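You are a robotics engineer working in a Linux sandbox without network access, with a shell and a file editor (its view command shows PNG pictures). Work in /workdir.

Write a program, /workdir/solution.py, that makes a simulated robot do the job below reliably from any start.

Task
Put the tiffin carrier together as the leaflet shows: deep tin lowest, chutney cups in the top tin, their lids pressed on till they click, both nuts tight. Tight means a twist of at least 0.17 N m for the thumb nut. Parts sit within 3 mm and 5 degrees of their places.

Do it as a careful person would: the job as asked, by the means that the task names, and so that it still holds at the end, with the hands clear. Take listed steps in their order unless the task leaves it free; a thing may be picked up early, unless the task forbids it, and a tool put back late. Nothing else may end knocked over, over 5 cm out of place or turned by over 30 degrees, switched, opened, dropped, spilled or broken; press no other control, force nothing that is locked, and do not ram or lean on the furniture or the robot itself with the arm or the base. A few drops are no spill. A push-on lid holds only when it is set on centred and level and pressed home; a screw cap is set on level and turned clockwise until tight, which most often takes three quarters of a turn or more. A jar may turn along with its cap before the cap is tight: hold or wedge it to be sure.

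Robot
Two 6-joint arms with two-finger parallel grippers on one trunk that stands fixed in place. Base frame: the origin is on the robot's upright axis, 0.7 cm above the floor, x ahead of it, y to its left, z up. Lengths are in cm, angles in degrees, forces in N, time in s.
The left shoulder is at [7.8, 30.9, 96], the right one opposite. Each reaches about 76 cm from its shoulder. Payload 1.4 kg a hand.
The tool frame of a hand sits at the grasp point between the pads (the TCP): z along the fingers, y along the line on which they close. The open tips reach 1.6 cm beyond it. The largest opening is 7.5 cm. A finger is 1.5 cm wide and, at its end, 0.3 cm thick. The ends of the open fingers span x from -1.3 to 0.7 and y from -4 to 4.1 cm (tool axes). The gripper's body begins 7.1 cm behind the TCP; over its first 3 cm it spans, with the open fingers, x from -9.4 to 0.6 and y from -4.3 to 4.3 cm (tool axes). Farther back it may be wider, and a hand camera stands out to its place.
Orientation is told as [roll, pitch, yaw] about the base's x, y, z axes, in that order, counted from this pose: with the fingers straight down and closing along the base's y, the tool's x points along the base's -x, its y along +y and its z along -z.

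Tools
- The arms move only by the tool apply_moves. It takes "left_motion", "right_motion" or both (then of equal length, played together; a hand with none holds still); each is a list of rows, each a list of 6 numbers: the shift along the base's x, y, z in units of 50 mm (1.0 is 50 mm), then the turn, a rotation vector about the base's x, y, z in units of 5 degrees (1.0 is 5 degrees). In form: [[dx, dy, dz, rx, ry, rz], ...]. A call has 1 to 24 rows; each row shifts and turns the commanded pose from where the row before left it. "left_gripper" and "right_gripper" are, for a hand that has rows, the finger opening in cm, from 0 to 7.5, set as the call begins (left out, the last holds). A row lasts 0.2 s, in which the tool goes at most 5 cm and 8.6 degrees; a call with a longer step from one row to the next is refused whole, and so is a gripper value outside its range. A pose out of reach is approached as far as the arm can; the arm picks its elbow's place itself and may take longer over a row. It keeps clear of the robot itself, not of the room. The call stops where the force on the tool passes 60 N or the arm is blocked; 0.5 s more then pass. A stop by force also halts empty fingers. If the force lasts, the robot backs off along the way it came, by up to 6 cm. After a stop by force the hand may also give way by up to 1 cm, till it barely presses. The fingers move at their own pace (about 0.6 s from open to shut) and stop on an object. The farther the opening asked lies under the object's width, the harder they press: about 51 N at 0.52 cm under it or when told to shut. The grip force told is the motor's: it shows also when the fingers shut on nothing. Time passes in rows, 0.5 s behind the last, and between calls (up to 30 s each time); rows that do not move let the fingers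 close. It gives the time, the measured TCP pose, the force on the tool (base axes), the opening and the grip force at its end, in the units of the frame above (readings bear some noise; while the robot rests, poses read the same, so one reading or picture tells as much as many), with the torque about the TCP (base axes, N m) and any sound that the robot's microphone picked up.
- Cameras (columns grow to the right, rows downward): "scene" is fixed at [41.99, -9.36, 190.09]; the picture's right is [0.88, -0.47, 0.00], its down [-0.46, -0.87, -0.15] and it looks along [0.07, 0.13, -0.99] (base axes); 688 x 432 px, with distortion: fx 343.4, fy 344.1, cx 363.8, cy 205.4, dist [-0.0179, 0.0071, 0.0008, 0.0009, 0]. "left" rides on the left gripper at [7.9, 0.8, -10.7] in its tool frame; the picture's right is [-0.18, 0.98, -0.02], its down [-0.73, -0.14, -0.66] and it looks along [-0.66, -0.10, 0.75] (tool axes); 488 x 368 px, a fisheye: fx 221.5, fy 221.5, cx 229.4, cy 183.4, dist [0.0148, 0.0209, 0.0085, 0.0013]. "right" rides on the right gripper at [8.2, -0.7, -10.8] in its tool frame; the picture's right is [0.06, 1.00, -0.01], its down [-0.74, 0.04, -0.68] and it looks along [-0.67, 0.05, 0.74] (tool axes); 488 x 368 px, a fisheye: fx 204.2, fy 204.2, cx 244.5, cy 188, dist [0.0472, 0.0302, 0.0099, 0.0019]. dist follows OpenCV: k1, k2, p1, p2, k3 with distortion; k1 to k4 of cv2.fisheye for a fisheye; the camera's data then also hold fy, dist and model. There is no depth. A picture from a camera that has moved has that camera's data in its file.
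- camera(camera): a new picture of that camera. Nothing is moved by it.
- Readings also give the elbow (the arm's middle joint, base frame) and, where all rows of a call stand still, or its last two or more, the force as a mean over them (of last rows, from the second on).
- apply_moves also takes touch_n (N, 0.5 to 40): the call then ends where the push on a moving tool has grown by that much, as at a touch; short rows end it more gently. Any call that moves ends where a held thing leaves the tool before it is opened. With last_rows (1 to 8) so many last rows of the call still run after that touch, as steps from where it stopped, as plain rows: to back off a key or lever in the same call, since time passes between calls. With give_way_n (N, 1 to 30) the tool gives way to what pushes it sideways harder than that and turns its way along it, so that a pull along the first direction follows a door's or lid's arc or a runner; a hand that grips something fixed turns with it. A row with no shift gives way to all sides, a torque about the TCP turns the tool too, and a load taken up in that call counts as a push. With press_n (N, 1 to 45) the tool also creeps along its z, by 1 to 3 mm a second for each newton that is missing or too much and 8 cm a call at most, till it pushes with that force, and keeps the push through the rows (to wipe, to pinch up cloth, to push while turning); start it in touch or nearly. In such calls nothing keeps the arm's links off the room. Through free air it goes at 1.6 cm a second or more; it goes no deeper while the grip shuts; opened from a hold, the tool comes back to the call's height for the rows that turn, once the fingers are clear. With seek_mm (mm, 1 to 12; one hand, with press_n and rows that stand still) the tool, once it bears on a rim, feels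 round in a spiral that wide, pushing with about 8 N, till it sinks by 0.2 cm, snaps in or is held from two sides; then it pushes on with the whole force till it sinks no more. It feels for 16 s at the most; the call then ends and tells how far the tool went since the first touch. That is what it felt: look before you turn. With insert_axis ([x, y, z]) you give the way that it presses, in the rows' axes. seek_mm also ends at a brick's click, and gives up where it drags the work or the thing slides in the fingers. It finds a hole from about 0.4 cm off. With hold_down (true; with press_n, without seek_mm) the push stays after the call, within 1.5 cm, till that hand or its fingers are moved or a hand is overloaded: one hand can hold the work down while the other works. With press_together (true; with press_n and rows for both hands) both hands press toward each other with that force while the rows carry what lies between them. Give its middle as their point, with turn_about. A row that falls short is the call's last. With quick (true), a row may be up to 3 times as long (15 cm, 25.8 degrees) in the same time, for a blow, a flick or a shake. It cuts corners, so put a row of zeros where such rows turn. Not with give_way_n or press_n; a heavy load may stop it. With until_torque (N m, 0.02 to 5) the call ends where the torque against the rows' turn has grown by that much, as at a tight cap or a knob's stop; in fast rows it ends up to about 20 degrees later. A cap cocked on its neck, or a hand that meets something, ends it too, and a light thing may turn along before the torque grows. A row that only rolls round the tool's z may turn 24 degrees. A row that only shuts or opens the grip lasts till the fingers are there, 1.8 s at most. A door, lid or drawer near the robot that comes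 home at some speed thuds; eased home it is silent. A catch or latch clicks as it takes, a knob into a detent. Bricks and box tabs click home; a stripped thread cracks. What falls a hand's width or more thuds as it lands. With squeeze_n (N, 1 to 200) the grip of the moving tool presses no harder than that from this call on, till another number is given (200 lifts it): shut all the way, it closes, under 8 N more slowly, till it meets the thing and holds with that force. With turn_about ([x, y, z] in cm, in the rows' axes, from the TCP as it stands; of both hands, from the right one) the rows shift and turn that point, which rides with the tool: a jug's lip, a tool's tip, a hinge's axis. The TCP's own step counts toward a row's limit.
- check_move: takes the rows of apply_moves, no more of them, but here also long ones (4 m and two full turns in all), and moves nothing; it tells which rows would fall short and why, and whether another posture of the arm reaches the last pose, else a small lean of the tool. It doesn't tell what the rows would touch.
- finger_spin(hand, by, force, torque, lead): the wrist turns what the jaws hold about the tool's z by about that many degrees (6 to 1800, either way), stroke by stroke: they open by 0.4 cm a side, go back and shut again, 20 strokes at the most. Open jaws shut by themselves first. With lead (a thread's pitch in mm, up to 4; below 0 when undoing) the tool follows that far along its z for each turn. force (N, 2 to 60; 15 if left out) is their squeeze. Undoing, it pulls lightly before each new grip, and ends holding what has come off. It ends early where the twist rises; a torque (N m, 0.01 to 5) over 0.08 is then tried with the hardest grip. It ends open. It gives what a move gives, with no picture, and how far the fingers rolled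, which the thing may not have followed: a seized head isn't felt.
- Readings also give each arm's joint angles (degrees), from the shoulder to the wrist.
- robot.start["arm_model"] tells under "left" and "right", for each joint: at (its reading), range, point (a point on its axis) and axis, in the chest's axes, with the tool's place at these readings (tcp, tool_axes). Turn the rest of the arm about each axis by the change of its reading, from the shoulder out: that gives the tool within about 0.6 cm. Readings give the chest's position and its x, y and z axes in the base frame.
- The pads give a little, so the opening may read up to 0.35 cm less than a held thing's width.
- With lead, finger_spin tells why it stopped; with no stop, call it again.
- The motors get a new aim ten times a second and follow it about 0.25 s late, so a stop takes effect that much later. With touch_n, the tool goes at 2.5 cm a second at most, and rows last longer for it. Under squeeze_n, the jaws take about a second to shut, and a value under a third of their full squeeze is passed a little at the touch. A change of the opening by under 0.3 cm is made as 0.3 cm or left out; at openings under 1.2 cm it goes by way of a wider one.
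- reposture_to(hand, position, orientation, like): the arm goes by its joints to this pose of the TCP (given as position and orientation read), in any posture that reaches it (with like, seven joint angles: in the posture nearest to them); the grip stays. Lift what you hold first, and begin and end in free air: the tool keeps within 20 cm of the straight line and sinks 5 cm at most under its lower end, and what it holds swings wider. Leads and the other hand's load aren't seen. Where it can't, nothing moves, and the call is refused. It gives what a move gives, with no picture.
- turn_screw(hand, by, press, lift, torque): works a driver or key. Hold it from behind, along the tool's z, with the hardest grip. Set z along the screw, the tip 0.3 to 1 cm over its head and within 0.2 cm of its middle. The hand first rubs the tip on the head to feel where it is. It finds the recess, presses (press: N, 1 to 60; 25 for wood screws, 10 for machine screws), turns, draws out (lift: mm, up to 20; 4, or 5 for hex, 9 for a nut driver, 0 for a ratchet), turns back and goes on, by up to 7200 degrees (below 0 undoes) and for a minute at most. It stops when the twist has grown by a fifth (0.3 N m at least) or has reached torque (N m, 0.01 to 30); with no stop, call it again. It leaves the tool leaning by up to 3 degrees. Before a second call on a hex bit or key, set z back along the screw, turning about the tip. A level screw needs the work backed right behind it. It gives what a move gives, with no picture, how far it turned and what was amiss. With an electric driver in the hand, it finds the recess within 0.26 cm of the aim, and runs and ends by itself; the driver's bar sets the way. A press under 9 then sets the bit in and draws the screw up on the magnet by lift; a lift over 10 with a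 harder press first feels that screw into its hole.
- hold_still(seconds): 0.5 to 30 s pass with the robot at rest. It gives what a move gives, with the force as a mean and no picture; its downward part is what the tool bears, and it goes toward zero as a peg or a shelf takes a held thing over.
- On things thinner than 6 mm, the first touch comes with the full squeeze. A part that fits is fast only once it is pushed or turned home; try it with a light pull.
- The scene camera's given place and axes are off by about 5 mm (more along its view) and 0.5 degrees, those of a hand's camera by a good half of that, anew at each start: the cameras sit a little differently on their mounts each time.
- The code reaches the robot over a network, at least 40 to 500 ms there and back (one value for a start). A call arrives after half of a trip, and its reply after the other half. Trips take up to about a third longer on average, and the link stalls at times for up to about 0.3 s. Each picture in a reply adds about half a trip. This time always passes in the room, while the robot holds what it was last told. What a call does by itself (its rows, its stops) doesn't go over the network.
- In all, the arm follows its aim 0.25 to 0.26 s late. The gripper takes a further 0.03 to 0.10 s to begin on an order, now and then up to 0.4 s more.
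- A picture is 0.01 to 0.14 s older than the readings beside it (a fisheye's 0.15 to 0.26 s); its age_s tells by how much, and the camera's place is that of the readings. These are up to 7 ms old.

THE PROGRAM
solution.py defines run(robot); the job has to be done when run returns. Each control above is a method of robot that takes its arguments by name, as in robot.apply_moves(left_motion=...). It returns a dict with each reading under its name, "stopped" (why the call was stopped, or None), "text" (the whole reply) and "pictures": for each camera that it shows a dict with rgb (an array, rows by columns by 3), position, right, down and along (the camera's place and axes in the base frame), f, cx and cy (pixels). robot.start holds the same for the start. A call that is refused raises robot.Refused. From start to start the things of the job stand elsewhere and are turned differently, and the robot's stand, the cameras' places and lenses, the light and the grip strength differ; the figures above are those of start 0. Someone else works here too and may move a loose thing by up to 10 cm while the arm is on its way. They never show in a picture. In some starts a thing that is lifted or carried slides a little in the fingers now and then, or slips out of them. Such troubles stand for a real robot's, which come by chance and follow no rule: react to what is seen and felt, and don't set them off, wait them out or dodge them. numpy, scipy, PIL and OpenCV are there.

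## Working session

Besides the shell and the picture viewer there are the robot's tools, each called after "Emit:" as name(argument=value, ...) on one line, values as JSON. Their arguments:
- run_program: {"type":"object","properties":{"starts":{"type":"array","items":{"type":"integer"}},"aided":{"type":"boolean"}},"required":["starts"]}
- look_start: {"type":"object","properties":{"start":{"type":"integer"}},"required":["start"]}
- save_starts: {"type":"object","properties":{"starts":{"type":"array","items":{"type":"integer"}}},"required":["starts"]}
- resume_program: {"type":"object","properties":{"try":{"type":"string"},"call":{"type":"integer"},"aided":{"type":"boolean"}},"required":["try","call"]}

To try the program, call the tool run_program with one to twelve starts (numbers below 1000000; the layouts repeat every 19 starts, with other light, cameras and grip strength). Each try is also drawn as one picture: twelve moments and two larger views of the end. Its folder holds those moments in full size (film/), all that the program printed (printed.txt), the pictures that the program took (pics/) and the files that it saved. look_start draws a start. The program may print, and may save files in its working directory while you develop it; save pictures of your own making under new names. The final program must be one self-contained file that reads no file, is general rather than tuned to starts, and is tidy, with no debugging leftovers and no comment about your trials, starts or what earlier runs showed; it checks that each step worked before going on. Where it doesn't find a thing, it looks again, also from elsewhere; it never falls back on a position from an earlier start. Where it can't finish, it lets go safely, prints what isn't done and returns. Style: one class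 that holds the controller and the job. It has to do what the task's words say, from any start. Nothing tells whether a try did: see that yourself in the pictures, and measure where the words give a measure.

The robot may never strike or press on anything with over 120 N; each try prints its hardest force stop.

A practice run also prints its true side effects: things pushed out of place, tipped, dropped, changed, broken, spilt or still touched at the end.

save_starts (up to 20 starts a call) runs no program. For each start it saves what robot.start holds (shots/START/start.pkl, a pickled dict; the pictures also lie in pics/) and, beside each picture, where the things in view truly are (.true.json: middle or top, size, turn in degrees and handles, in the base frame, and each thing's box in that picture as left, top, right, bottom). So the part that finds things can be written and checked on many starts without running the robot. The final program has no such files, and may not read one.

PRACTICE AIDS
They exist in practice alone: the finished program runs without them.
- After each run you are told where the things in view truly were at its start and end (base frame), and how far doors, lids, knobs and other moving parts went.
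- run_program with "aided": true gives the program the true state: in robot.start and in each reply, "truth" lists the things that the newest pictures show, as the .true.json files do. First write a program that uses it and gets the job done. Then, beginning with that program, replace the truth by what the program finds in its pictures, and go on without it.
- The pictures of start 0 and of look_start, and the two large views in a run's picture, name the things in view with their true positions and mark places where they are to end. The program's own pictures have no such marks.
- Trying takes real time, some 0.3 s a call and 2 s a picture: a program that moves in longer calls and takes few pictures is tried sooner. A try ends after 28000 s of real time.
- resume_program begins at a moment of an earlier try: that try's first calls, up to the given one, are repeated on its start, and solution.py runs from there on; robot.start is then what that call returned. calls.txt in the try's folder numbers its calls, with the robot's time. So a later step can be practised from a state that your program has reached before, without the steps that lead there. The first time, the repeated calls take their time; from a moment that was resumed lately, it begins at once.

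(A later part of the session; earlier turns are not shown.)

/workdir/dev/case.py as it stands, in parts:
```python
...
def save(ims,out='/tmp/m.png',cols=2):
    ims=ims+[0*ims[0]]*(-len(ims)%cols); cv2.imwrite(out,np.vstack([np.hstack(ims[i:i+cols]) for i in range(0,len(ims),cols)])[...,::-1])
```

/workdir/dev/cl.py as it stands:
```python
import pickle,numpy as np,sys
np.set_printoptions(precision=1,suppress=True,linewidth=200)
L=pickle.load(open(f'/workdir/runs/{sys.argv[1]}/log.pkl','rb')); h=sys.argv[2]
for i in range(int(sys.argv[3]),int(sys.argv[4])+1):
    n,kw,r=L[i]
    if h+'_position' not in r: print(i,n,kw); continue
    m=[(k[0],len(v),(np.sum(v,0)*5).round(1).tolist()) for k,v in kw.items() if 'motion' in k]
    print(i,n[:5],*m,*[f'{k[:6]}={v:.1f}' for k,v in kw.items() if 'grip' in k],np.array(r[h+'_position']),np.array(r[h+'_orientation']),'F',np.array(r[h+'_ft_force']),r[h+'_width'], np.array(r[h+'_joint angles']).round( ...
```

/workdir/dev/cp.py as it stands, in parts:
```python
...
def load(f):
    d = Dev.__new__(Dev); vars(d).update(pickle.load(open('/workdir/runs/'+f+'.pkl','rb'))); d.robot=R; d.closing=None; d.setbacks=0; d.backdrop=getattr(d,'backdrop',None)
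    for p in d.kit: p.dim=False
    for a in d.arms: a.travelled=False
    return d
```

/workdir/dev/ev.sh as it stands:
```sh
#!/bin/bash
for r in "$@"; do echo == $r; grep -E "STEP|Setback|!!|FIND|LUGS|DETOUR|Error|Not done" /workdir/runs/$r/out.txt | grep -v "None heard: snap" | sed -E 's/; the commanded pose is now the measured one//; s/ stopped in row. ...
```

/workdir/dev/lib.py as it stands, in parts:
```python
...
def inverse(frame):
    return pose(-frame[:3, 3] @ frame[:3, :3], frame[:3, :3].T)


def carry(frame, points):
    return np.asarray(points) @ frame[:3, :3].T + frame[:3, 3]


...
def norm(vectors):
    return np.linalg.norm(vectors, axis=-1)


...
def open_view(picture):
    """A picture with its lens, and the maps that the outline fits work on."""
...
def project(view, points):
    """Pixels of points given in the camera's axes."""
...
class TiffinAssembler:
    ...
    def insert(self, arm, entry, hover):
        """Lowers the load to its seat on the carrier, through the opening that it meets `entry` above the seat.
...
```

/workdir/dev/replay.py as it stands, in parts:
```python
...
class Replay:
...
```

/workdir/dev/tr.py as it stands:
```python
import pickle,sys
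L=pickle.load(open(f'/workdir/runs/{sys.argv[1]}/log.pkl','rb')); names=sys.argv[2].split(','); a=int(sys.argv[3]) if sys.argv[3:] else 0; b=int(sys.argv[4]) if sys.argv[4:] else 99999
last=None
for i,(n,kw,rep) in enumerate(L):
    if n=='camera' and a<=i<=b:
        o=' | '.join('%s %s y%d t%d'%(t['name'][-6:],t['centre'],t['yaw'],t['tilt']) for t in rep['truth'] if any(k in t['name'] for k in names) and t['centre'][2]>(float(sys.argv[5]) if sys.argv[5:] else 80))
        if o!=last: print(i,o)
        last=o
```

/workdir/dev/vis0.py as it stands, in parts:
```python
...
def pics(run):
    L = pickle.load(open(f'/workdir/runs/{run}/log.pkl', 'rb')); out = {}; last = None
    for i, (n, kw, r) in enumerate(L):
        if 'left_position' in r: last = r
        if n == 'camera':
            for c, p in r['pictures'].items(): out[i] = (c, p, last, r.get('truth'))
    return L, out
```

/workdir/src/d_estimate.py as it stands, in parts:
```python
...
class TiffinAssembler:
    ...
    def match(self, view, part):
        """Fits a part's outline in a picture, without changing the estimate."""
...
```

```bash
cd /workdir/dev; cat case.py | head -50; cat replay.py | head -70; sed -n 1,60p ../src/g_survey.py
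```

```text
from lib import *
import glob
class R: log=[0]; truth=None
def case(f):
    state,part,vs,slacks,truth=pickle.load(open(f if f[0]=='/' else glob.glob('/workdir/cases/'+f+'*')[0],'rb'))
    d=Dev.__new__(Dev); vars(d).update(state); d.robot=R(); d.robot.truth=truth; views=[]
    for i,png,pic,arm,angles,reading,depth in vs:
        v=open_view({**pic,'rgb':cv2.imread(png)[...,::-1].copy()}); v.i,v.arm,v.angles,v.reading,v.depth,v.fits=i,arm,angles,reading,depth.astype(float),{}; views.append(v)
    return d,part,views,slacks
def draw(d,views,parts,out='/tmp/m.png',sc=4,size=130,cols=2,dots=True):
    ims=[]
    for v in views:
        cam=d.locate_camera(v)[0]; im=cv2.resize(v.rgb,None,fx=sc,fy=sc,interpolation=cv2.INTER_CUBIC); v.clear=v.lit; allp=[]
        for p in parts:
            fr=inverse(cam)@d.where(p); e=d.visible_edges(v,p); px=project(v,carry(fr,d.scale*e.points)); allp.append(project(v,carry(fr,[HEIGHT[p.kind]/2*UP])))
            for q in px if dots else (): cv2.circle(im,tuple(np.round((q+.5)*sc-.5).astype(int).tolist()),1,(255,0,0),-1)
        c=(np.vstack(allp).mean(0)*sc).astype(int); h=size*sc//2; im=np.pad(im,((h,h),(h,h),(0,0))); c=c.clip(0,[v.rgb.shape[1]*sc,v.rgb.shape[0]*sc]); ims.append(im[c[1]:c[1]+2*h,c[0]:c[0]+2*h])
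    if out: save(ims,out,cols)
    return ims
def save(ims,out='/tmp/m.png',cols=2):
    ims=ims+[0*ims[0]]*(-len(ims)%cols); cv2.imwrite(out,np.vstack([np.hstack(ims[i:i+cols]) for i in range(0,len(ims),cols)])[...,::-1])
"""replay.py RUN STAGE LASTCALL : replays with the run's own code and dumps every follow() as a case"""
import sys,re,glob,pickle,importlib,os,cv2,copy
sys.path.insert(0,'/workdir/dev/libs')
class Done(BaseException): pass
class Replay:
    Refused=ZeroDivisionError
    def __init__(s,run,at,last):
        s.all=pickle.load(open(f'/workdir/runs/{run}/log.pkl','rb')); s.log=s.all[:at+1]; s.last=min(last,len(s.all)-1)
        pics=sorted([f for f in glob.glob(f'/workdir/runs/{run}/pics/*.png') if '/000_' not in f[-16:]],key=lambda f:int(os.path.basename(f).split('_')[0]))
        s.pics=dict(zip([i for i,e in enumerate(s.all) if e[0]=='camera'],pics)); s.start=s.all[0][2]
        s.truth=([e[2]['truth'] for e in s.log if 'truth' in e[2]] or [None])[-1]
    def __getattr__(s,name):
        def call(**kw):
            i=len(s.log)
            if i>s.last: raise Done
            e=s.all[i]; assert e[0]==name,(i,e[0],name); s.log.append(e); rep=copy.deepcopy(e[2])
            if name=='camera': rep['pictures'][kw['camera']]['rgb']=cv2.imread(s.pics[i])[...,::-1].copy()
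            if 'truth' in rep: s.truth=rep['truth']
            return rep
        return call
def setup(run,first,last,L=None):
    L=L or importlib.import_module('lib'+run[:3])
    cps=[(int(a),b) for a,b in re.findall(r'\[(\d+)\] CHECKPOINT (\w+)',open(f'/workdir/runs/{run}/out.txt').read()) if int(a)<=first]
    if not cps: d=L.Dev(Replay(run,0,last))
    else:
        at,stage=cps[-1]
        d=L.Dev.__new__(L.Dev); vars(d).update(pickle.load(open(f'/workdir/runs/{run}/cp_{stage}.pkl','rb'))); d.robot=Replay(run,at,last); d.stage=stage
    d.save_overlays=False
    return L,d
if __name__=='__main__':
    run,first,last=sys.argv[1],int(sys.argv[2]),int(sys.argv[3])
    L,d=setup(run,first,last); old=L.Dev.follow; L.Dev.say=lambda *a:None
    def follow(self,part,views,slacks,*a):
        i=len(self.robot.log)-1
        if i>=first and len(views)<4 and (len(sys.argv)<5 or re.search(sys.argv[4],part.kind)):
            state={k:v for k,v in vars(self).items() if k not in('robot','pending','wood','inland')}
            keep=[a.surfaces for a in self.arms]
            for a_ in self.arms: a_.surfaces={}
            vs=[(v.i,self.robot.pics[v.i],list(self.robot.log[v.i][2]['pictures'].values())[0],v.arm,getattr(v,'angles',0),getattr(v,'reading',0),v.depth.astype('float16')) for v in views]
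            truth=[t for v in views for t in self.robot.log[v.i][2].get('truth',[])]
            pickle.dump((state,part,vs,slacks,truth),open(f'/workdir/cases/{run}_{i:04d}_{part.kind.replace(" ","")}.pkl','wb'))
            for a_,k in zip(self.arms,keep): a_.surfaces=k
        return old(self,part,views,slacks,*a)
    L.Dev.follow=follow
    try: d.assemble()
    except Done: pass

    # ------------------------------------------------------------ finding the parts

    def mask_parts(self, view):
        """Marks where a picture shows neither the robot nor a part that is known."""
        to_camera, covered = inverse(self.locate_camera(view)[0]), np.zeros(view.lit.shape, np.uint8)
        for part in self.parts:
            frame = to_camera @ self.where(part)
            for piece in SKINS[part.kind]:
                cover(view, covered, carry(frame, self.scale * piece))
        view.bare = view.lit & np.isinf(view.depth) & (cv2.dilate(covered, np.ones((5, 5))) == 0)

    def lay_flat(self, view, z):
        """A picture laid onto a level plane, and for each cell how sharply and surely it shows there."""
        camera, slope = self.locate_camera(view)
        points = carry(inverse(camera), GRID + z * UP).astype(np.float32)
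        pixels = project(view, points)
        sure = view.arm is None
        if view.arm and self.parts:
            frame, frame_slope = self.locate(self.parts[0])
            slope = adjoint(inverse(frame))[:2] @ (slope - frame_slope)
            sure = 1 / (1 + np.trace(slope @ self.covariance @ slope.T) / 0.6 ** 2) ** 2
        seen = lookup(view.bare, pixels) & (points[..., 2] > 0)
        return sample(view.smooth, pixels), sure * seen * (view.focal[0] / norm(points)) ** 2

    def map_ground(self, views):
        """Tells the boards from the bare table by their redder colour, and finds the table's front edge."""
        offsets = (GRID - self.where(self.frame)[:3, 3]) * [1, 1, 0]
        middle, sums = norm((offsets - [4, 0, 0]) * [2, 1, 0]) < 38, 0
        for view in views:
            self.mask_parts(view)
            flat, weight = self.lay_flat(view, self.table + BOARD / 2)
            red = redness(flat)
            if np.count_nonzero(weight[middle]) > 0.3 * middle.sum():
                low, high = np.percentile(red[middle & (weight > 0)], [20, 93])
                sums = sums + np.dstack([weight * np.clip(4 * (red - low) / (high - low + 0.01) - 2, -1, 1), weight])
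        sums = sums + 0.02 * cv2.GaussianBlur(sums, (0, 0), 10)
        self.wood = sums[..., 0] / (sums[..., 1] + 1e-4)
        bare = (cv2.dilate(self.wood, np.ones((3, 3))) < -0.5) & (norm(offsets) < 45)
        patches = cv2.connectedComponents(bare.astype(np.uint8))[1]
        ways = heading(np.arange(-30, 30, 0.5))
        edges = np.percentile(offsets[patches == np.bincount(patches[bare]).argmax()][::5] @ ways.T, 0.3, axis=0)
        self.inland = offsets @ ways[edges.argmax()] - edges.max()

    def peaks(self, score, part, count):
        """The places for a part, on the table and within reach, that score highest."""
        reached = np.min([norm((GRID - arm.foot)[..., :2]) for arm in self.arms], 0) < REACH
        score, places = score * reached * (self.inland > -1), []
        for _ in range(count):
            place = GRID[np.unravel_index(score.argmax(), score.shape)]
            places.append(place + (self.table + BOARD / 2) * UP)
            score[norm(GRID - place) < 2 + RADIUS[part.kind] / 2] = 0
        return places

    def changes(self, part, view):
        """Places where the scene camera shows something of a part's size that was not there at first."""
        if self.backdrop is None:
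            return []
        self.mask_parts(view)
        (now, weight), (first, _) = (self.lay_flat(each, self.table + 2 * BOARD) for each in (view, self.backdrop))
```

```bash
cd /workdir/dev; OMP_NUM_THREADS=1 python - <<'EOF'
import pickle,numpy as np,cv2,sys
sys.path.insert(0,'.')
import lib
from PIL import Image
L=pickle.load(open('/workdir/runs/039_start153/log.pkl','rb'))
n,kw,rep=L[991]; print(rep.keys(), list(rep['pictures'].values())[0].keys())
tiles=[]
for i in (724,733,748,830,839,852,870,873,877,880,894,902,991,1001,1017,1383,1392,1405,1784,2191):
    while L[i][0]!='camera': i+=1
    n,kw,rep=L[i]
    p=list(rep['pictures'].values())[0]
    if not isinstance(p.get('rgb'),np.ndarray) or p['rgb'].ndim==1:
        p=dict(p); p['rgb']=cv2.imdecode(np.frombuffer(p['rgb'],np.uint8),1)
    v=lib.open_view(p)
    c=[t for t in rep['truth'] if t['name']=='cup lid' and t['centre'][2]<82]
    c.sort(key=lambda t:np.linalg.norm(np.array(t['centre'])-p['position']))
    for t in c[:1]:
        u=lib.project(v,lib.carry(lib.inverse(v.given),np.array([t['centre']])))[0]
        im=cv2.getRectSubPix(np.ascontiguousarray(p['rgb']),(110,110),tuple(map(float,u)))
        im=cv2.resize(im,(200,200),interpolation=cv2.INTER_CUBIC)
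        cv2.putText(im,'%d t%d'%(i,t['tilt']),(3,14),0,0.5,(255,255,0),1); tiles.append(im)
while len(tiles)%7: tiles.append(tiles[0]*0)
Image.fromarray(np.vstack([np.hstack(tiles[k:k+7]) for k in range(0,len(tiles),7)])).save('/tmp/m.png')
EOF
```

```text
dict_keys(['stopped', 'text', 'taken', 'truth', 'pictures']) dict_keys(['position', 'right', 'down', 'along', 'f', 'cx', 'cy', 'fy', 'dist', 'model', 'age_s', 'rgb'])Traceback (most recent call last):
  File "<stdin>", line 13, in <module>
TypeError: a bytes-like object is required, not 'NoneType'
```

```bash
cd /workdir/dev; cat > t97.py <<'EOF'
import pickle,numpy as np,cv2,sys
sys.path.insert(0,'.')
import lib
from replay import Replay
from PIL import Image
R=Replay('039_start153',0,9999); L=R.all
tiles=[]
for i in (724,733,748,830,839,852,870,873,877,880,894,902,991,1001,1017,1383,1392,1405,1784,2191,2597):
    while L[i][0]!='camera': i+=1
    n,kw,rep=L[i]
    p=dict(list(rep['pictures'].values())[0]); p['rgb']=cv2.imread(R.pics[i])[...,::-1].copy()
    v=lib.open_view(p)
    c=[t for t in rep['truth'] if t['name']=='cup lid' and t['centre'][2]<82]
    c.sort(key=lambda t:np.linalg.norm(np.array(t['centre'])-p['position']))
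    for t in c[:1]:
        u=lib.project(v,lib.carry(lib.inverse(v.given),np.array([t['centre']])))[0]
        im=cv2.getRectSubPix(np.ascontiguousarray(p['rgb']),(110,110),tuple(map(float,u)))
        im=cv2.resize(im,(170,170),interpolation=cv2.INTER_CUBIC)
        cv2.putText(im,'%d t%d'%(i,t['tilt']),(3,14),0,0.5,(255,255,0),1); tiles.append(im)
while len(tiles)%7: tiles.append(tiles[0]*0)
Image.fromarray(np.vstack([np.hstack(tiles[k:k+7]) for k in range(0,len(tiles),7)])).save('/tmp/m.png')
EOF
OMP_NUM_THREADS=1 python t97.py 2>&1 | tail -3; sed -n 60,260p ../src/g_survey.py
```

```text
        (now, weight), (first, _) = (self.lay_flat(each, self.table + 2 * BOARD) for each in (view, self.backdrop))
        around = cv2.medianBlur(now.astype(np.uint8), 41)
        border = norm(cv2.morphologyEx(around, cv2.MORPH_GRADIENT, np.ones((7, 7))))
        table = np.median(now[(self.wood < 0) & (abs(self.inland - 15) < 15)], 0)
        change = np.clip(np.min([norm(now - first), norm(now - around) - border, norm(now - table)], 0) - 20, 0, 30) * (weight > 0)
        score = cv2.GaussianBlur(change, (0, 0), 0.5 * RADIUS[part.kind] / CELL)
        score *= score == cv2.dilate(score, np.ones((9, 9)))
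        return [place for place in self.peaks(score, part, 3) if on_grid(score, place) > 1.5]

    def hints(self, part, views):
        """Places where the pictures hint at a part that stands upright, the likeliest first."""
        shown = max((each for each in self.family(part) if each is part or each.kind in TINS + ('tiffin lid',)),
                    key=lambda each: self.where(each)[2, 3])
        edges, votes, weights = bundle(hallmark(shown.kind)), 0, 5
        edges.points *= self.scale
        height = edges.points[0, 2] + (shown is not part) * shown.local[2, 3]
        for view in views:
            self.mask_parts(view)
            flat, weight = self.lay_flat(view, self.table + BOARD / 2 + height)
            score = likeness(flat, edges, range(0, 180, 12) if part.kind == 'handle' else [0])
            if part.kind == 'handle':  # its bar is dark
                light = flat.sum(-1) + 1
                score = score * (1.1 - cv2.GaussianBlur(light, (0, 0), 1.5) / cv2.blur(light, (25, 25)))
            votes, weights = votes + weight * cv2.dilate(score, np.ones((3, 3))), weights + weight
        return self.peaks(cv2.GaussianBlur(votes / weights, (0, 0), 1), part, 8)

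    def by_sharpness(self, views, place):
        """The pictures that show a place most sharply, and the other ones."""
        def sharpness(view):
            points = carry(inverse(self.locate_camera(view)[0]), place + 3 * heading(np.arange(0, 360, 45)))
            return np.mean(lookup(view.bare, project(view, points)) * view.focal[0] / norm(points))

        views = sorted(views, key=sharpness, reverse=True)
        count = 2 + sum(sharpness(view) > 0.6 * sharpness(views[0]) for view in views[2:4])
        return views[:count], views[count:]

    def colour(self, part, points, views):
        """The shares of red, green and blue at these points of a part."""
        colours = [np.ones(3)]
        for view in views:
            frame = inverse(self.locate_camera(view)[0]) @ self.where(part)
            pixels = project(view, carry(frame, self.scale * points))
            seen = lookup(view.bare, pixels) & ~hidden(points, inverse(frame)[:3, 3] / self.scale, SOLIDS[part.kind])
            colours += list(lookup(view.smooth, pixels[seen]) + 8)
        return np.mean(colours / np.sum(colours, 1)[:, None], 0)

    def contrast(self, part, views):
        """How much the colours within a part's outline differ from all those just around it."""
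        differences = [0]
        for view in views:
            mask, frame = np.zeros(view.lit.shape, np.uint8), inverse(self.locate_camera(view)[0]) @ self.where(part)
            cover(view, mask, carry(frame, self.scale * np.vstack(SKINS[part.kind])))
            ring = cv2.dilate(mask, np.ones((11, 11))) > cv2.dilate(mask, np.ones((7, 7)))
            inside, around = (view.smooth[area & view.bare][::2] for area in (cv2.erode(mask, np.ones((3, 3))) > 0, ring))
            if len(inside) and len(around):
                differences += list(np.percentile(norm(inside[:, None] - around), 8, axis=1))
        return np.median(differences)

    def seats_greenness(self, tin, views):
        """How much greener a tin is where the rings for the cups should be than right across from there."""
        rings = np.vstack([arc(seat + SEAT.top * UP, (SEAT.inner + SEAT.outer) / 2, 0.3)[0] for seat in seat_places()])
        return (self.colour(tin, rings, views) - self.colour(tin, rings * [-1, -1, 1], views))[1]

    def oddness(self, part, views, fallen):
        """How much a part's place and colour speak against it: lids are orange, cups steel, nuts brass, the handle's bar black."""
        place = self.where(part)
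        lowest = carry(place, self.scale * np.vstack(SKINS[part.kind]))[:, 2].min()
        leeway = 0.7 if self.frame in self.parts and part is not self.frame else 2.5
        face = SKINS['handle'][4] if part.kind == 'handle' else arc(HEIGHT[part.kind] * UP, 0.6 * RADIUS[part.kind], 0.3)[0]
        red, green, blue = self.colour(part, face, views)
        tint = {'cup lid': red - green - 0.07, 'cup': green - red + 0.07, 'nut': 2 * green - blue - red - 0.05,
                'handle': 0.2 - 2 * np.ptp([red, green, blue])}.get(part.kind, 0)
        if part.kind == 'top tin':
            tint = 12 * (self.seats_greenness(part, views) - 0.008)
        middle, room = carry(place, [self.scale * HEIGHT[part.kind] / 2 * UP]), min(1.2, 0.4 * HEIGHT[part.kind])
        taken = self.clearance(middle, self.obstacles(self.family(part))) < room or self.crowded(part)
        afloat = abs(lowest - self.table - BOARD / 2) - leeway
        poised = min(slant(place) - 53, abs(slant(place) - 90) - 12 if fallen else 180)
        pale = 15 - self.contrast(part, views) if RADIUS[part.kind] < 5 else 0
        return taken + np.maximum(0, [-tint, afloat, poised, pale]) @ [2, 0.4, 0.02, 0.02]

    def try_at(self, part, place, views, fallen):
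        """Fits a part at a place, however it is turned or leans there, and rates the fit. One that has fallen may lie on its side."""
        family, (sharp, blurred) = self.family(part), self.by_sharpness(views, place)
        if RADIUS[part.kind] > 5:
            guesses = [(level(place, yaw), spreads(1.0, 0.8, 0.15 if part is self.frame else 2, 9), 1)
                       for yaw in range(0, 360 if len(family) > 3 else 180, 20)]
        else:
            guesses = [(level(place), spreads(0.5, 0.5, lean, 0), 1 - lean / 250) for lean in (2, 12)]
            if part.kind == 'nut':
                guesses += [(pose(place + UP, turn(40 * DEG * heading(side))) @ pose(-UP), spreads(0.5, 0.5, 12, 0), 0.9)
                            for side in range(0, 360, 45)]
        if fallen and part.kind in FALLEN:
            lying = pose(FALLEN[part.kind].height * UP, turn([90 * DEG, 0, 0])) @ pose(-HEIGHT[part.kind] / 2 * UP)
            guesses += [(each @ lying, spreads(0.6, 0.6, 8, 3), 0.9) for each in all_round(place, 20)]
        before, fits = self.snapshot(), []
        for frame, deviations, favour in guesses:
            self.put(part, None, frame, deviations)
            fits.append((favour * self.study(sharp, family, ROUGH)[0], part.local, deviations))
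            self.restore(before)
        self.put(part, None, *max(fits, key=lambda each: each[0])[1:])
        if part.kind == 'top tin' and self.seats_greenness(part, sharp) < 0:
            part.local = part.local @ level([0, 0, 0], 180)
        share = self.study(sharp, family, ROUGH)[0]
        self.study(blurred, family, ROUGH)
        return share - self.oddness(part, sharp, fallen)

    def discover(self, part, views):
        """Looks in the pictures, of which the first is the scene camera's, for a part whose place is not known."""
        places = [(place, True) for place in self.changes(part, views[0])] + [(place, False) for place in self.hints(part, views)]
        former = self.where(part)[:3, 3] * [1, 1, 0] + (self.table + BOARD / 2) * UP
        self.parts += self.family(part)
        before, best, best_rating = self.snapshot(), None, 0.4
        for place, changed in places:
            self.restore(before)
            strayed = min(1.0, norm(place - former) / 40) if self.backdrop else 0
            rating = self.try_at(part, place, views, changed or 0 < strayed < 0.3) - 0.08 * strayed
            if rating > best_rating:
                best, best_rating = self.snapshot(), rating
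            if rating > 0.62:
                break
        self.restore(best or before)
        if best is None:
            self.forget(part)
        else:
            self.table = self.where(self.frame)[2, 3] if self.frame in self.parts else self.where(part)[2, 3] - BOARD

    def discover_all(self, views):
        """Finds the frame, with the help of other large parts if need be, and then the rest."""
        for part in 2 * self.kit[:3]:
            if self.frame not in self.parts and part not in self.parts and part.parent is None:
                self.discover(part, views)
        if self.frame in self.parts:
            if not self.wood.any():
                self.map_ground(views)
            for part in self.kit:
                if part not in self.parts:
                    self.discover(part, views)
            self.study(views, self.parts)

    def overlook(self, arm, x, y, azimuth, tilt, height=24):
        tools = [self.within_reach(arm, hand_pose([x, y, self.table + height + rise], azimuth, tilt)) for rise in (0, 2, 4, 6)]
        obstacles = self.obstacles()
        self.travel(arm, max(tools, key=lambda tool: -1 if tool is None else self.clearance(carry(tool, self.body(arm)), obstacles)))
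        return self.take_picture(arm)

    def survey(self):
        """Looks over the whole table, from above and from several places of each hand, until every part is found."""
        before, known = self.snapshot(), self.parts
        for aside, height in ((0, 24), (5, 22), (-5, 22)):
            self.clear_hands()
            views = [self.take_picture()]
            for arm in self.arms:
                side = -arm.mirror
                views += [self.overlook(arm, x + aside, side * (y + aside), side * azimuth, tilt, height)
                          for x, y, azimuth, tilt in OUTLOOKS]
                self.park(arm)
            self.restore(before)
            self.parts = list(known)
            for view in views[1:]:
                self.fit_fingers(view)
            for part in known:
                doubted = self.setbacks in (2, 4, 6) and part is not self.frame
                if part.parent is None and (doubted or not self.follow(part, views, SLID if part is self.frame else STIRRED[:2])):
                    self.forget(part)
            self.discover_all(views)
            for part in self.kit:
                if part not in self.parts and part.seat is not None and self.frame in self.parts:
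                    self.put(part, self.frame, part.seat, STIRRED[1])  # it is not on the table, so look on the carrier
                    self.parts.append(part)
            if len(self.parts) == len(self.kit):
                self.map_ground(views)
                if self.backdrop is None:
                    self.backdrop = view = views[0]
                    view.smooth[~view.bare] = cv2.inpaint(view.rgb, (~view.bare).astype(np.uint8), 3, cv2.INPAINT_TELEA)[~view.bare]
                return
        raise Trouble('not found: ' + ', '.join(part.kind for part in self.kit if part not in self.parts))

    def find_again(self, part, arm):
        """Looks for a part around the place where it was, and then everywhere."""
        place = self.where(part)[:3, 3]
        radial = bearing(place - arm.foot)
        self.set_fingers(arm, 7.5)
        views = [self.overlook(arm, *(place - 7 * heading(radial + 3 * aside))[:2], radial + aside, 20) for aside in (-20, 20)]
        self.park(arm)
        self.forget(part)
        for view in views:
            self.tie_in(view, self.parts)
        self.discover_all([self.take_picture()] + views)
        if part not in self.parts:
            self.survey()
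        part.dim |= norm(self.where(part)[:3, 3] - place) < 0.8  # it has not moved, so it must show poorly
```

View /tmp/m.png

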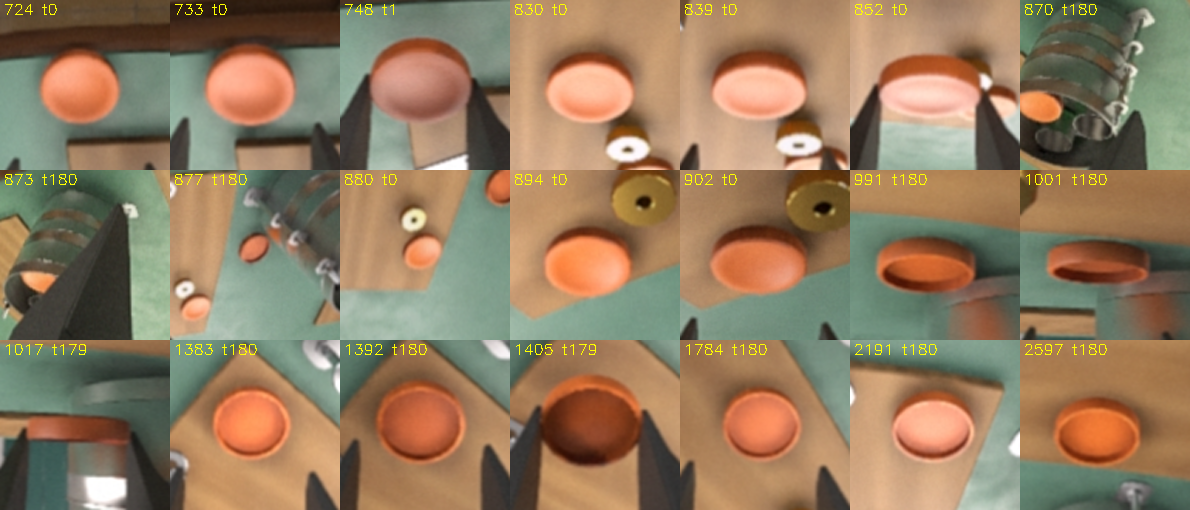

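```bash
cd /workdir/dev; OMP_NUM_THREADS=1 python tr.py 039_start148 "tiffin lid" 985 1090 70; OMP_NUM_THREADS=1 python cl.py 039_start148 left 1006 1019 | cut -c1-200; cat tail.py | sed -n 1,140p
```

```text
989 in lid [71.4, 26.5, 75.7] y-96 t6
1014 in lid [70.8, 26.6, 77.0] y-97 t7
1019 in lid [42.4, -6.3, 90.7] y-89 t7
1032 in lid [42.6, -6.7, 89.8] y-87 t8
1059 in lid [43.1, -7.0, 89.1] y-79 t1
1071 in lid [43.8, -7.3, 89.4] y-83 t4
1089 in lid [43.8, -7.1, 89.0] y-84 t0
1006 apply ('l', 1, [0.0, 0.1, -0.4, 0.0, 0.0, 0.0]) [70.7 27.1 77.7] [ -8.7 -44.8  -1.1] F [ 5.6  0.1 -0.6] 3.96 
1007 apply ('l', 1, [-0.0, -0.1, -0.2, 0.0, -0.1, -0.0]) [70.8 26.9 77.7] [ -8.7 -44.9  -1.2] F [ 1.8 -0.4  2. ] 3.96 
1008 apply ('l', 1, [-0.0, 0.0, -0.2, 0.0, -0.1, 0.0]) [70.8 27.  77.6] [ -8.7 -45.1  -1.1] F [0.2 0.  0.7] 3.96 
1009 apply ('l', 1, [-0.0, -0.1, -0.2, 0.0, 0.0, -0.0]) [70.8 26.8 77.4] [ -8.7 -45.1  -1.2] F [ 6.8  0.4 -0.8] 3.96 
1010 apply ('l', 1, [-0.0, 0.0, -0.2, 0.0, 0.0, 0.0]) [70.7 27.  77. ] [ -8.7 -44.9  -1.1] F [-1.2  1.1  0.6] 3.96 
1011 apply ('l', 1, [0.0, 0.0, 0.0, 0.0, 0.0, 0.0]) left_g=0.0 [70.7 27.  76.9] [ -9.1 -45.2  -1. ] F [-0.4  0.3  0.3] 1.98 
1012 apply ('l', 8, [0.0, 0.0, 4.0, 0.0, 0.0, 0.0]) [70.2 27.  79.5] [ -9.  -43.5  -1. ] F [10.7 -0.3 -2.2] 1.87 
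1013 apply ('l', 1, [0.0, 0.0, 0.0, 0.0, 0.0, 0.0]) [70.1 27.  79.4] [ -9.  -43.4  -1. ] F [ 1.6 -0.1 -1.3] 1.87 
1014 camera {'camera': 'left'}
1015 apply ('l', 23, [-29.1, -33.4, 13.1, -0.1, -10.0, 5.4]) [41.3 -6.1 93.1] [ -8.2 -53.5   4. ] F [ 1.4 -1.9  0.4] 1.83 
1016 apply ('r', 1, [0.0, 0.0, 0.0, 0.0, 0.0, 0.0]) right_=7.5 [41.3 -6.1 93.1] [ -8.2 -53.5   4. ] F [ 1.1 -1.6 -0.4] 1.83 
1017 apply ('r', 13, [23.9, 27.3, -8.1, -0.3, -30.6, 73.6]) [41.3 -6.1 93.1] [ -8.2 -53.5   4.1] F [ 0.7 -1.5 -0.3] 1.83 
1018 apply ('l', 1, [0.0, 0.0, 0.0, 0.0, 0.0, 0.0]) [41.3 -6.1 93.1] [ -8.2 -53.5   4. ] F [-0.1  0.   0.1] 1.83 
1019 camera {'camera': 'left'}


# ================================================================= development only
import pickle, time, os, traceback
np.set_printoptions(precision=2, suppress=True, linewidth=170)
KIND = {'tiffin frame': 'frame', 'deep tiffin tin': 'deep tin', 'shallow tiffin tin': 'shallow tin', 'top tiffin tin': 'top tin',
        'tiffin lid': 'tiffin lid', 'tiffin handle': 'handle', 'chutney cup': 'cup', 'cup lid': 'cup lid', 'thumb nut': 'nut'}


class Proxy:
    def __init__(s, robot):
        s._r = robot; s.start = robot.start; s.Refused = getattr(robot, 'Refused', Exception); s.log = [('start', {}, robot.start)]; s.truth = robot.start.get('truth')

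    def __getattr__(s, name):
        def call(**kw):
            rep = getattr(s._r, name)(**kw)
            s.log.append((name, kw, {**rep, 'pictures': {c: {**p, 'rgb': None} for c, p in rep.get('pictures', {}).items()}}))
            odd = [l for l in rep['text'].split('\n') if not l.startswith(('left', 'right', 'chest', 'time_s', 'truth', 'stops so far'))] if name != 'camera' else []
            if odd or rep.get('stopped'): print('[%d]  !!' % (len(s.log) - 1), rep.get('stopped'), ' | '.join(odd)[:400])
            if 'truth' in rep: s.truth = rep['truth']
            return rep
        return call


def overlay(self, view, sc=2):
    im = cv2.resize(view.rgb, None, fx=sc, fy=sc, interpolation=cv2.INTER_CUBIC)
    for k, f in getattr(view, 'fits', {}).items():
        if not f: continue
        for p, a in zip(f.pixels, f.agreement):
            c = tuple(np.round((p + .5) * sc - .5).astype(int).tolist())
            cv2.circle(im, c, 1, (0, 0, 255) if a > .4 else (255, 0, 0), -1)
        c = np.round(f.pixels.mean(0) * sc).astype(int).tolist()
        cv2.putText(im, '%.2f/%d' % (f.share, f.surprise), tuple(c), 0, .45, (255, 0, 255), 1)
    e = cv2.morphologyEx(np.isfinite(view.depth).astype(np.uint8), cv2.MORPH_GRADIENT, np.ones((2, 2)))
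    im[cv2.resize(e, None, fx=sc, fy=sc, interpolation=cv2.INTER_NEAREST) > 0] = (255, 255, 0)
    return im


class Dev(TiffinAssembler):
    save_overlays = True; stage = None

    def say(self, *a):
        print('[%d]' % (len(self.robot.log) - 1), *a)

    def take_picture(self, arm=None):
        v = TiffinAssembler.take_picture(self, arm); v.i = len(self.robot.log) - 1; v.fits = {}
        self.flush(); self.pending = getattr(self, 'pending', []) + [v]
        return v

    def flush(self, keep=3):
        p = getattr(self, 'pending', [])
        while len(p) > keep:
            v = p.pop(0)
            if self.save_overlays: cv2.imwrite('ov_%04d.jpg' % v.i, overlay(self, v)[..., ::-1], [1, 85])

    def match(self, view, part):
        f = TiffinAssembler.match(self, view, part)
        if hasattr(view, 'fits'):
            o = view.fits.get(part.key)
            if not o or (f and f.share > o.share): view.fits[part.key] = f
        return f

    def study(self, views, parts, *a):
        r = TiffinAssembler.study(self, views, parts, *a); self.shares = getattr(self, 'shares', []) + ['%.2f/%d' % r]
        return r

    def follow(self, part, views, slacks):
        self.shares = []; a = self.where(part); r = TiffinAssembler.follow(self, part, views, slacks); e = gap(a, self.where(part))
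        self.say('    follow', part.kind, *self.shares, 'moved', e[:3], (e[3:] / DEG).round(1), '' if r else 'HIDDEN' if r is None else 'FAILED')
        return r

    def checkpoint(self, name):
        self.send(self.left, [], rest=1)
        for a in self.arms: a.surfaces = {}
        if self.backdrop: self.backdrop.slopes = None
        state = {k: v for k, v in vars(self).items() if k not in ('robot', 'pending', 'count', 'last')}
        pickle.dump(state, open('cp_%s.pkl' % name, 'wb')); self.say('CHECKPOINT', name)

    def lower(self, arm, touch, depth, spots, within, **k):
        n = len(self.robot.log); r = TiffinAssembler.lower(self, arm, touch, depth, spots, within, **k)
        self.say('    lower %.2f of %.2f in %d calls' % (r, depth, len(self.robot.log) - n), 'miss', (carry(self.where(arm), spots) - carry(touch, spots))[:, :2].ravel(), 'lag', gap(arm.aim, arm.reading)[:3])
        return r

    def seat_error(self, part):
        r = TiffinAssembler.seat_error(self, part); self.say('  seat error', part.kind, np.array(r), 'z/s %.2f' % ((inverse(self.where(self.frame)) @ self.where(part))[2, 3] / self.scale)); self.report([part, self.frame]); return r

    def feel_rod(self, *a):
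        r = TiffinAssembler.feel_rod(self, *a); self.say('  TIP %.2f' % r); return r

    def shake(self, arm, strokes):
        a = self.where(arm.load); TiffinAssembler.shake(self, arm, strokes); self.say('    shake', gap(a, self.where(arm.load))[:3])

    def find_lugs(self, part, views):
        a = part.local; TiffinAssembler.find_lugs(self, part, views)
        if a is not part.local: self.say('LUGS', part.kind, gap(a, part.local)[5] / DEG)

    def find_detour(self, arm, start, target, margin):
        t = time.time(); r = TiffinAssembler.find_detour(self, arm, start, target, margin); self.say('DETOUR', margin, bool(r), '%.0fs' % (time.time() - t)); return r

    def hold_carrier(self, arm, screens):
        TiffinAssembler.hold_carrier(self, arm, screens); self.say('  held', arm.name, 'tilt %.0f z %.1f' % (180 - slant(self.where(arm)), self.where(arm)[2, 3] - self.table)); self.report([self.frame])

    def plan_stroke(self, arm, nut, screens):
        r = TiffinAssembler.plan_stroke(self, arm, nut, screens); self.say('  plan stroke', 3 * len(r) - 3, 'tilt %.0f' % (180 - slant(r[0]))); return r

    def set_fingers(self, arm, opening, *a, **k):
        TiffinAssembler.set_fingers(self, arm, opening, *a, **k)
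        if opening == 0: self.say('  shut', arm.width, arm.grip)

    def choose_grasp(self, part, *a, **k):
        t = time.time(); p = TiffinAssembler.choose_grasp(self, part, *a, **k)
        self.say('plan', part.kind, part.key, p and '%s cost %.1f tilt %d' % (p.arm.name, p.cost, 180 - slant(p.grasp.tool)), '%.1fs' % (time.time() - t)); return p

    def from_truth(self):
        for t in self.robot.truth:
            if t['name'] not in KIND: continue
            k = KIND[t['name']]
            z = t['centre'][2] - HEIGHT[k] / 2
            small = k in ('cup', 'cup lid', 'nut')
            p = [p for p in self.kit if p.kind == k and p not in self.parts][0]; self.parts.append(p); self.put(p, None, level([*t['centre'][:2], z], t['yaw']), spreads(.3, .3, 5 if small or t['tilt'] else .15 if k == 'frame' else 1, 0 if small else 2))

    def find_again(self, part, arm):
        self.say('FIND AGAIN', part.kind); TiffinAssembler.find_again(self, part, arm); self.report([part])

    def discover(self, part, views):
        TiffinAssembler.discover(self, part, views); self.say('  discover', part.kind, part in self.parts and self.where(part)[:3, 3])

    def try_at(self, part, place, views, fallen):
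        r = TiffinAssembler.try_at(self, part, place, views, fallen); T = self.where(part)
        if self.backdrop and r > .25: self.say('    try', fallen, place[:2], '%.2f' % r, self.shares[-2:], 'slant %.0f az %.0f' % (slant(T), bearing(T[:3, 2])))
        return r

    def twist(self, arm, centre):
        t = TiffinAssembler.twist(self, arm, centre); self.tw = getattr(self, 'tw', []) + [t]; return t

    def feel_stroke(self, arm, nut, *a):
        self.tw = []; r = TiffinAssembler.feel_stroke(self, arm, nut, *a); self.say('  stroke %.2f' % nut.turned, r, np.array(self.tw), 'w', arm.width); return r

    def attempt(self, step):
        self.count = getattr(self, 'count', 0) + 1
```

```bash
cd /workdir; grep -h "plan tiffin lid" runs/03[2-9]*/out.txt | awk '{print $(NF-1)}' | sort -n | uniq -c | tr '\n' ';'; echo; grep -h "plan .* tin " runs/03[2-9]*/out.txt | awk '{print $(NF-1)}' | sort -n | uniq -c | tr '\n' ';'; echo; cd dev; bash ev.sh 039_start14[4-7] 039_start149 039_start15[0-2] 039_start160 2>&1 | cut -c1-140 | tail; for r in 144 145 146 147 149 150 151 152 160; do echo $r $(grep -c Setback ../runs/039_start$r/out.txt) $(tail -3 ../runs/039_start$r/out.txt | grep -o '^\[[0-9]*\]' | tail -1); done; ls /workdir/cases | wc -l; du -sh /workdir/cases; df -h /workdir | tail -1
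```

```text
      3 18;     12 25;      7 30;      6 37;     10 43;      6 49;      6 54;
      8 0;     30 None;     20 10;     42 18;     33 25;     30 30;     14 37;     10 43;     12 49;      6 54;
== 039_start14[4-7]
/workdir/runs/039_start147/out.txt:[39] STEP 2 place_frame [] t=81
/workdir/runs/039_start147/out.txt:Setback: the fingers missed the cup lid
== 039_start149
[756] STEP 10 close_cup [1] t=1060
[760] FIND AGAIN cup lid
== 039_start15[0-2]
== 039_start160
[39] STEP 2 place_frame [] t=80
[43] FIND AGAIN cup lid
144 0 [2180]
145 0 [2422]
146 0 [2322]
147 1 [2238]
149 0 [2308]
150 0 [2179]
151 0 [1999]
152 0 [2254]
160 0 [2408]
1881
16G	/workdir/cases
/dev/vda        252G   39G   43G  48% /
```

```bash
cd /workdir/dev; cat > t98.py <<'EOF'
import glob,re,os,collections
st=collections.defaultdict(list)
for d in sorted(glob.glob('/workdir/runs/03[23689]*')):
    if not os.path.exists(d+'/out.txt'): continue
    txt=open(d+'/out.txt').read()
    for blk in txt.split('STEP ')[1:]:
        m=re.match(r"\d+ thread \['([a-z ]+)'\]",blk)
        if not m: continue
        k=m.group(1); first=blk.split('Setback')[0]
        t=re.findall(r'plan %s \d+ \w+ cost [\d.]+ tilt (\d+)'%k,first.split('seat error')[0])
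        if not t: continue
        n=len(re.findall('seat error '+k,first))-1
        sh=[max(float(x) for x in re.findall(r'(\d\.\d\d)/',l)) for l in first.splitlines() if 'follow '+k in l]
        st[('tin' if k.endswith(' tin') else k,int(t[-1]))].append('%d%s'%(n,'S' if 'Setback' in blk else '')+('(%.2f)'%min(sh) if min(sh)<0.42 else ''))
for k in sorted(st): print(k,' '.join(st[k]))
EOF
python t98.py; sed -n 75,177p ../src/c_vision.py
```

```text
('handle', 14) 5S
('handle', 18) 2 2 2 1
('handle', 25) 2 2
('handle', 30) -1S 1 1
('handle', 37) 2 1
('handle', 41) 2 2 2 2 2 2 2 2 2 2 2 -1S 2 2 2 2 2 2 2 2 1 1 1 1 1 1 1 1 1 1 1 1 1 1
('handle', 44) 1
('tiffin lid', 18) 2 2
('tiffin lid', 25) 2 2 2 2 2 2 1 1 1 1 1
('tiffin lid', 30) 2 2 2 2 1 1 1
('tiffin lid', 37) 2 2 2 2 1 1
('tiffin lid', 43) 2 2 2 2 1 1 1 1 1(0.37)
('tiffin lid', 49) 3 2 2 1 1S(0.32) 1
('tiffin lid', 54) 4S(0.38) 5(0.27) 2 2 8S(0.32) 1
('tin', 0) 2 2(0.41) 2 2(0.39) 2 1 1 1
('tin', 10) 2 2 2(0.40) 2 2 2 2 2 2 2 1 1 1 1 1 1 1 1 2 1
('tin', 18) 3 2 2 2 2 2 2 2 2 2 2 2 2 2 2 2 2 2 2 2 2 2 2 2 2 1(0.30) 1 1 1 1 1 2 1 1 1 1 1 1
('tin', 25) 4(0.33) 2 2 2 2 2 2 -1S 2(0.41) 2(0.41) 4 2 2 2 2 2 2(0.07) 3 1(0.41) 1 1 1 1 1 1 2 1 1 1
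('tin', 30) 2S 5 2 2 4 2 -1S(0.41) 2 2 2 -1S 3(0.39) 2(0.41) 2 2 2 2 0S 1 1 1 1 1 1 1 1 1 1 1
('tin', 37) 2 2 2 2 2 2(0.40) 1 4S(0.38) 1 1 1 1 1 1
('tin', 43) 2 2 2 2 2 3S(0.38) 1 1
('tin', 49) 2 2 2 2 2 1 0S 1 1 1
('tin', 54) 6 4S(0.39) 2 1
    return pixels, unit(np.einsum('nij,nj->ni', by_shift, edges.tangents))[:, ::-1] * [1, -1], motion


def nearest_edges(view, pixels, normals, signs, reach):
    """For each outline point, how far along its normal the picture has an edge, and how clear that is."""
    steps = np.arange(-reach - 1, reach + 1.01, 0.5)
    across = pixels[:, None] + steps[:, None] * normals[:, None]
    along = normals[:, None, ::-1] * [1, -1]
    before, middle, after = (sample(view.smooth, across + side * along) for side in (-1, 0, 1))
    profile = (before + middle + after) / 3
    rise = (profile[:, 3:-1] - profile[:, 1:-3]) / 1.7
    brighter = rise.mean(-1, keepdims=True)
    slope = norm(rise - 0.65 * brighter * (brighter * signs[:, None, None] < 0))
    peaks = np.zeros_like(slope)
    peaks[:, 1:-1] = slope[:, 1:-1] * (slope[:, 1:-1] >= slope[:, :-2]) * (slope[:, 1:-1] > slope[:, 2:])
    peaks *= peaks > 0.55 * norm(after - before)[:, 2:-2]
    steps = steps[2:-2]
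    best = np.argmax(np.sqrt(peaks) * np.exp(-(steps / reach) ** 2), 1).clip(1, len(steps) - 2)
    rows = np.arange(len(best))
    left, top, right = (slope[rows, best + side] for side in (-1, 0, 1))
    offset = steps[best] + 0.5 * np.clip(0.5 * (left - right) / np.minimum(left - 2 * top + right, -1e-6), -1, 1)
    return offset, np.clip((peaks[rows, best] - 3) / 9, 0, 1) * lookup(view.clear, pixels)


def probes(view, pixels, normals, motion, edges, count):
    """Some points of a traced outline, chosen by how far its edges are trusted, with the map to look them up in."""
    weights = np.cumsum(edges.trust * (1 + 2 * edges.ends))
    some = np.searchsorted(weights, np.linspace(0.004, 0.996, min(len(pixels), count)) * weights[-1])
    layers = np.rint(np.arctan2(normals[some, 1], normals[some, 0]) / (math.pi / 8)).astype(int) % 8
    return Record(slopes=view.slopes, clear=view.clear, pixels=pixels[some], motion=motion[some], layers=layers)


def edge_hits(probed, changes):
    """For each change of pose and size, how well an outline's probes lie on edges."""
    moved = probed.pixels + (changes @ probed.motion.reshape(-1, 7).T[:changes.shape[1]]).reshape(len(changes), -1, 2)
    x, y = (np.rint(moved[..., axis]).astype(int).clip(0, probed.clear.shape[1 - axis] - 1) for axis in (0, 1))
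    return np.sum(probed.slopes[probed.layers, y, x] * probed.clear[y, x], 1)


def search(outlines, prior):
    """The change of pose and size, among those the prior allows, that puts the outlines' probes on the most edges."""
    def score(changes):
        return sum(edge_hits(each, changes) for each in outlines) / len(motion)

    values, vectors = np.linalg.eigh(prior)
    root = vectors * np.sqrt(values.clip(0))
    motion = np.vstack([each.motion for each in outlines]) @ root
    sizes, axes = np.linalg.eigh(np.einsum('nij,nik->jk', motion, motion) / len(motion))
    sizes = np.sqrt(sizes.clip(1e-9))
    if sizes.max() < 1.2:
        return np.zeros(len(prior))
    random, guesses = np.random.default_rng(0), np.zeros((1, len(prior)))
    spread = 1.3 * (sizes > 0.5)
    for count, width in ((int(np.clip(40 * sizes[-1] * sizes[-2], 1000, 8000)), 2.0), (2000, 1.0), (1000, 0.5), (500, 0)):
        guesses = np.resize(guesses, (count, len(prior))) + spread * random.normal(size=(count, len(prior))) @ axes.T
        guesses = guesses[np.argsort(0.002 * np.sum(guesses ** 2, 1) - score(guesses @ root.T))[:count // 100]]
        spread = np.minimum(0.5, width / sizes) * (sizes > 0.5)
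    return root @ guesses[0]


def fit(view, frame, scale, visible, prior):
    """Fits an outline to the picture. `visible` gives the edges to be seen after a change; `prior` is the
    covariance of the part's twist against the camera and of its size. Returns the change found, the
    picture's information on it, and the share of the outline that the picture bears out."""
    change, moved = np.zeros(7), math.inf
    for searches in range(3):
        edges = visible(change)
        if len(edges.points) < 12:
            return None
        if moved > 6 and searches < 2:
            pixels, normals, motion = trace(view, frame @ nudge(change), scale + change[6], edges)
            better = search([probes(view, pixels - motion @ change, normals, motion, edges, 120)], prior)
            change, moved = better, norm(motion @ (better - change)).mean()
        else:
            break
    member = np.eye(edges.curves.max() + 1)[edges.curves]
    # A whole edge may seem displaced by glare or by an error of the model.
    slack = 0.3 ** 2 + (0.025 * view.focal[0] / norm(frame[:3, 3])) ** 2
    used = np.ones(len(member))
    for reach in (3.5, 2.5, 2.0, 2.0):
        pixels, normals, motion = trace(view, frame @ nudge(change), scale + change[6], edges)
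        offset, clarity = nearest_edges(view, pixels, normals, edges.signs, reach)
        slope = np.einsum('ni,nij->nj', normals, motion)
        target, miss = offset + slope @ change, offset
        for width in np.linspace(reach, reach / 3, 4):
            weight = used * clarity / (1 + (miss / width) ** 2) ** 2 / 0.6 ** 2
            weighted = slope.T * weight
            shared, total = weighted @ member, weight @ member + 1 / slack
            information = weighted @ slope - shared / total @ shared.T
            evidence = weighted @ target - shared / total @ (weight * target @ member)
            change = prior @ np.linalg.solve(np.eye(7) + information @ prior, evidence)
            miss = target - slope @ change
            miss -= 0.5 * member @ (weight * miss @ member / total)
        agreement = clarity * np.exp(-0.5 * (miss / 0.8) ** 2)
        if reach == 2.0:
            used = (agreement @ member / (member.sum(0) + 1) > 0.22)[edges.curves]
            used &= ~edges.ends | (agreement @ edges.ends > 0.35 * edges.ends.sum())
    weights = edges.trust * (1 + edges.ends)
    return Record(change=change, information=information, evidence=evidence, weight=weights.sum(),
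                  share=agreement @ weights / weights.sum(), pixels=pixels, agreement=agreement, edges=edges,
                  surprise=change @ np.linalg.solve(np.eye(7) + information @ prior, evidence))
```

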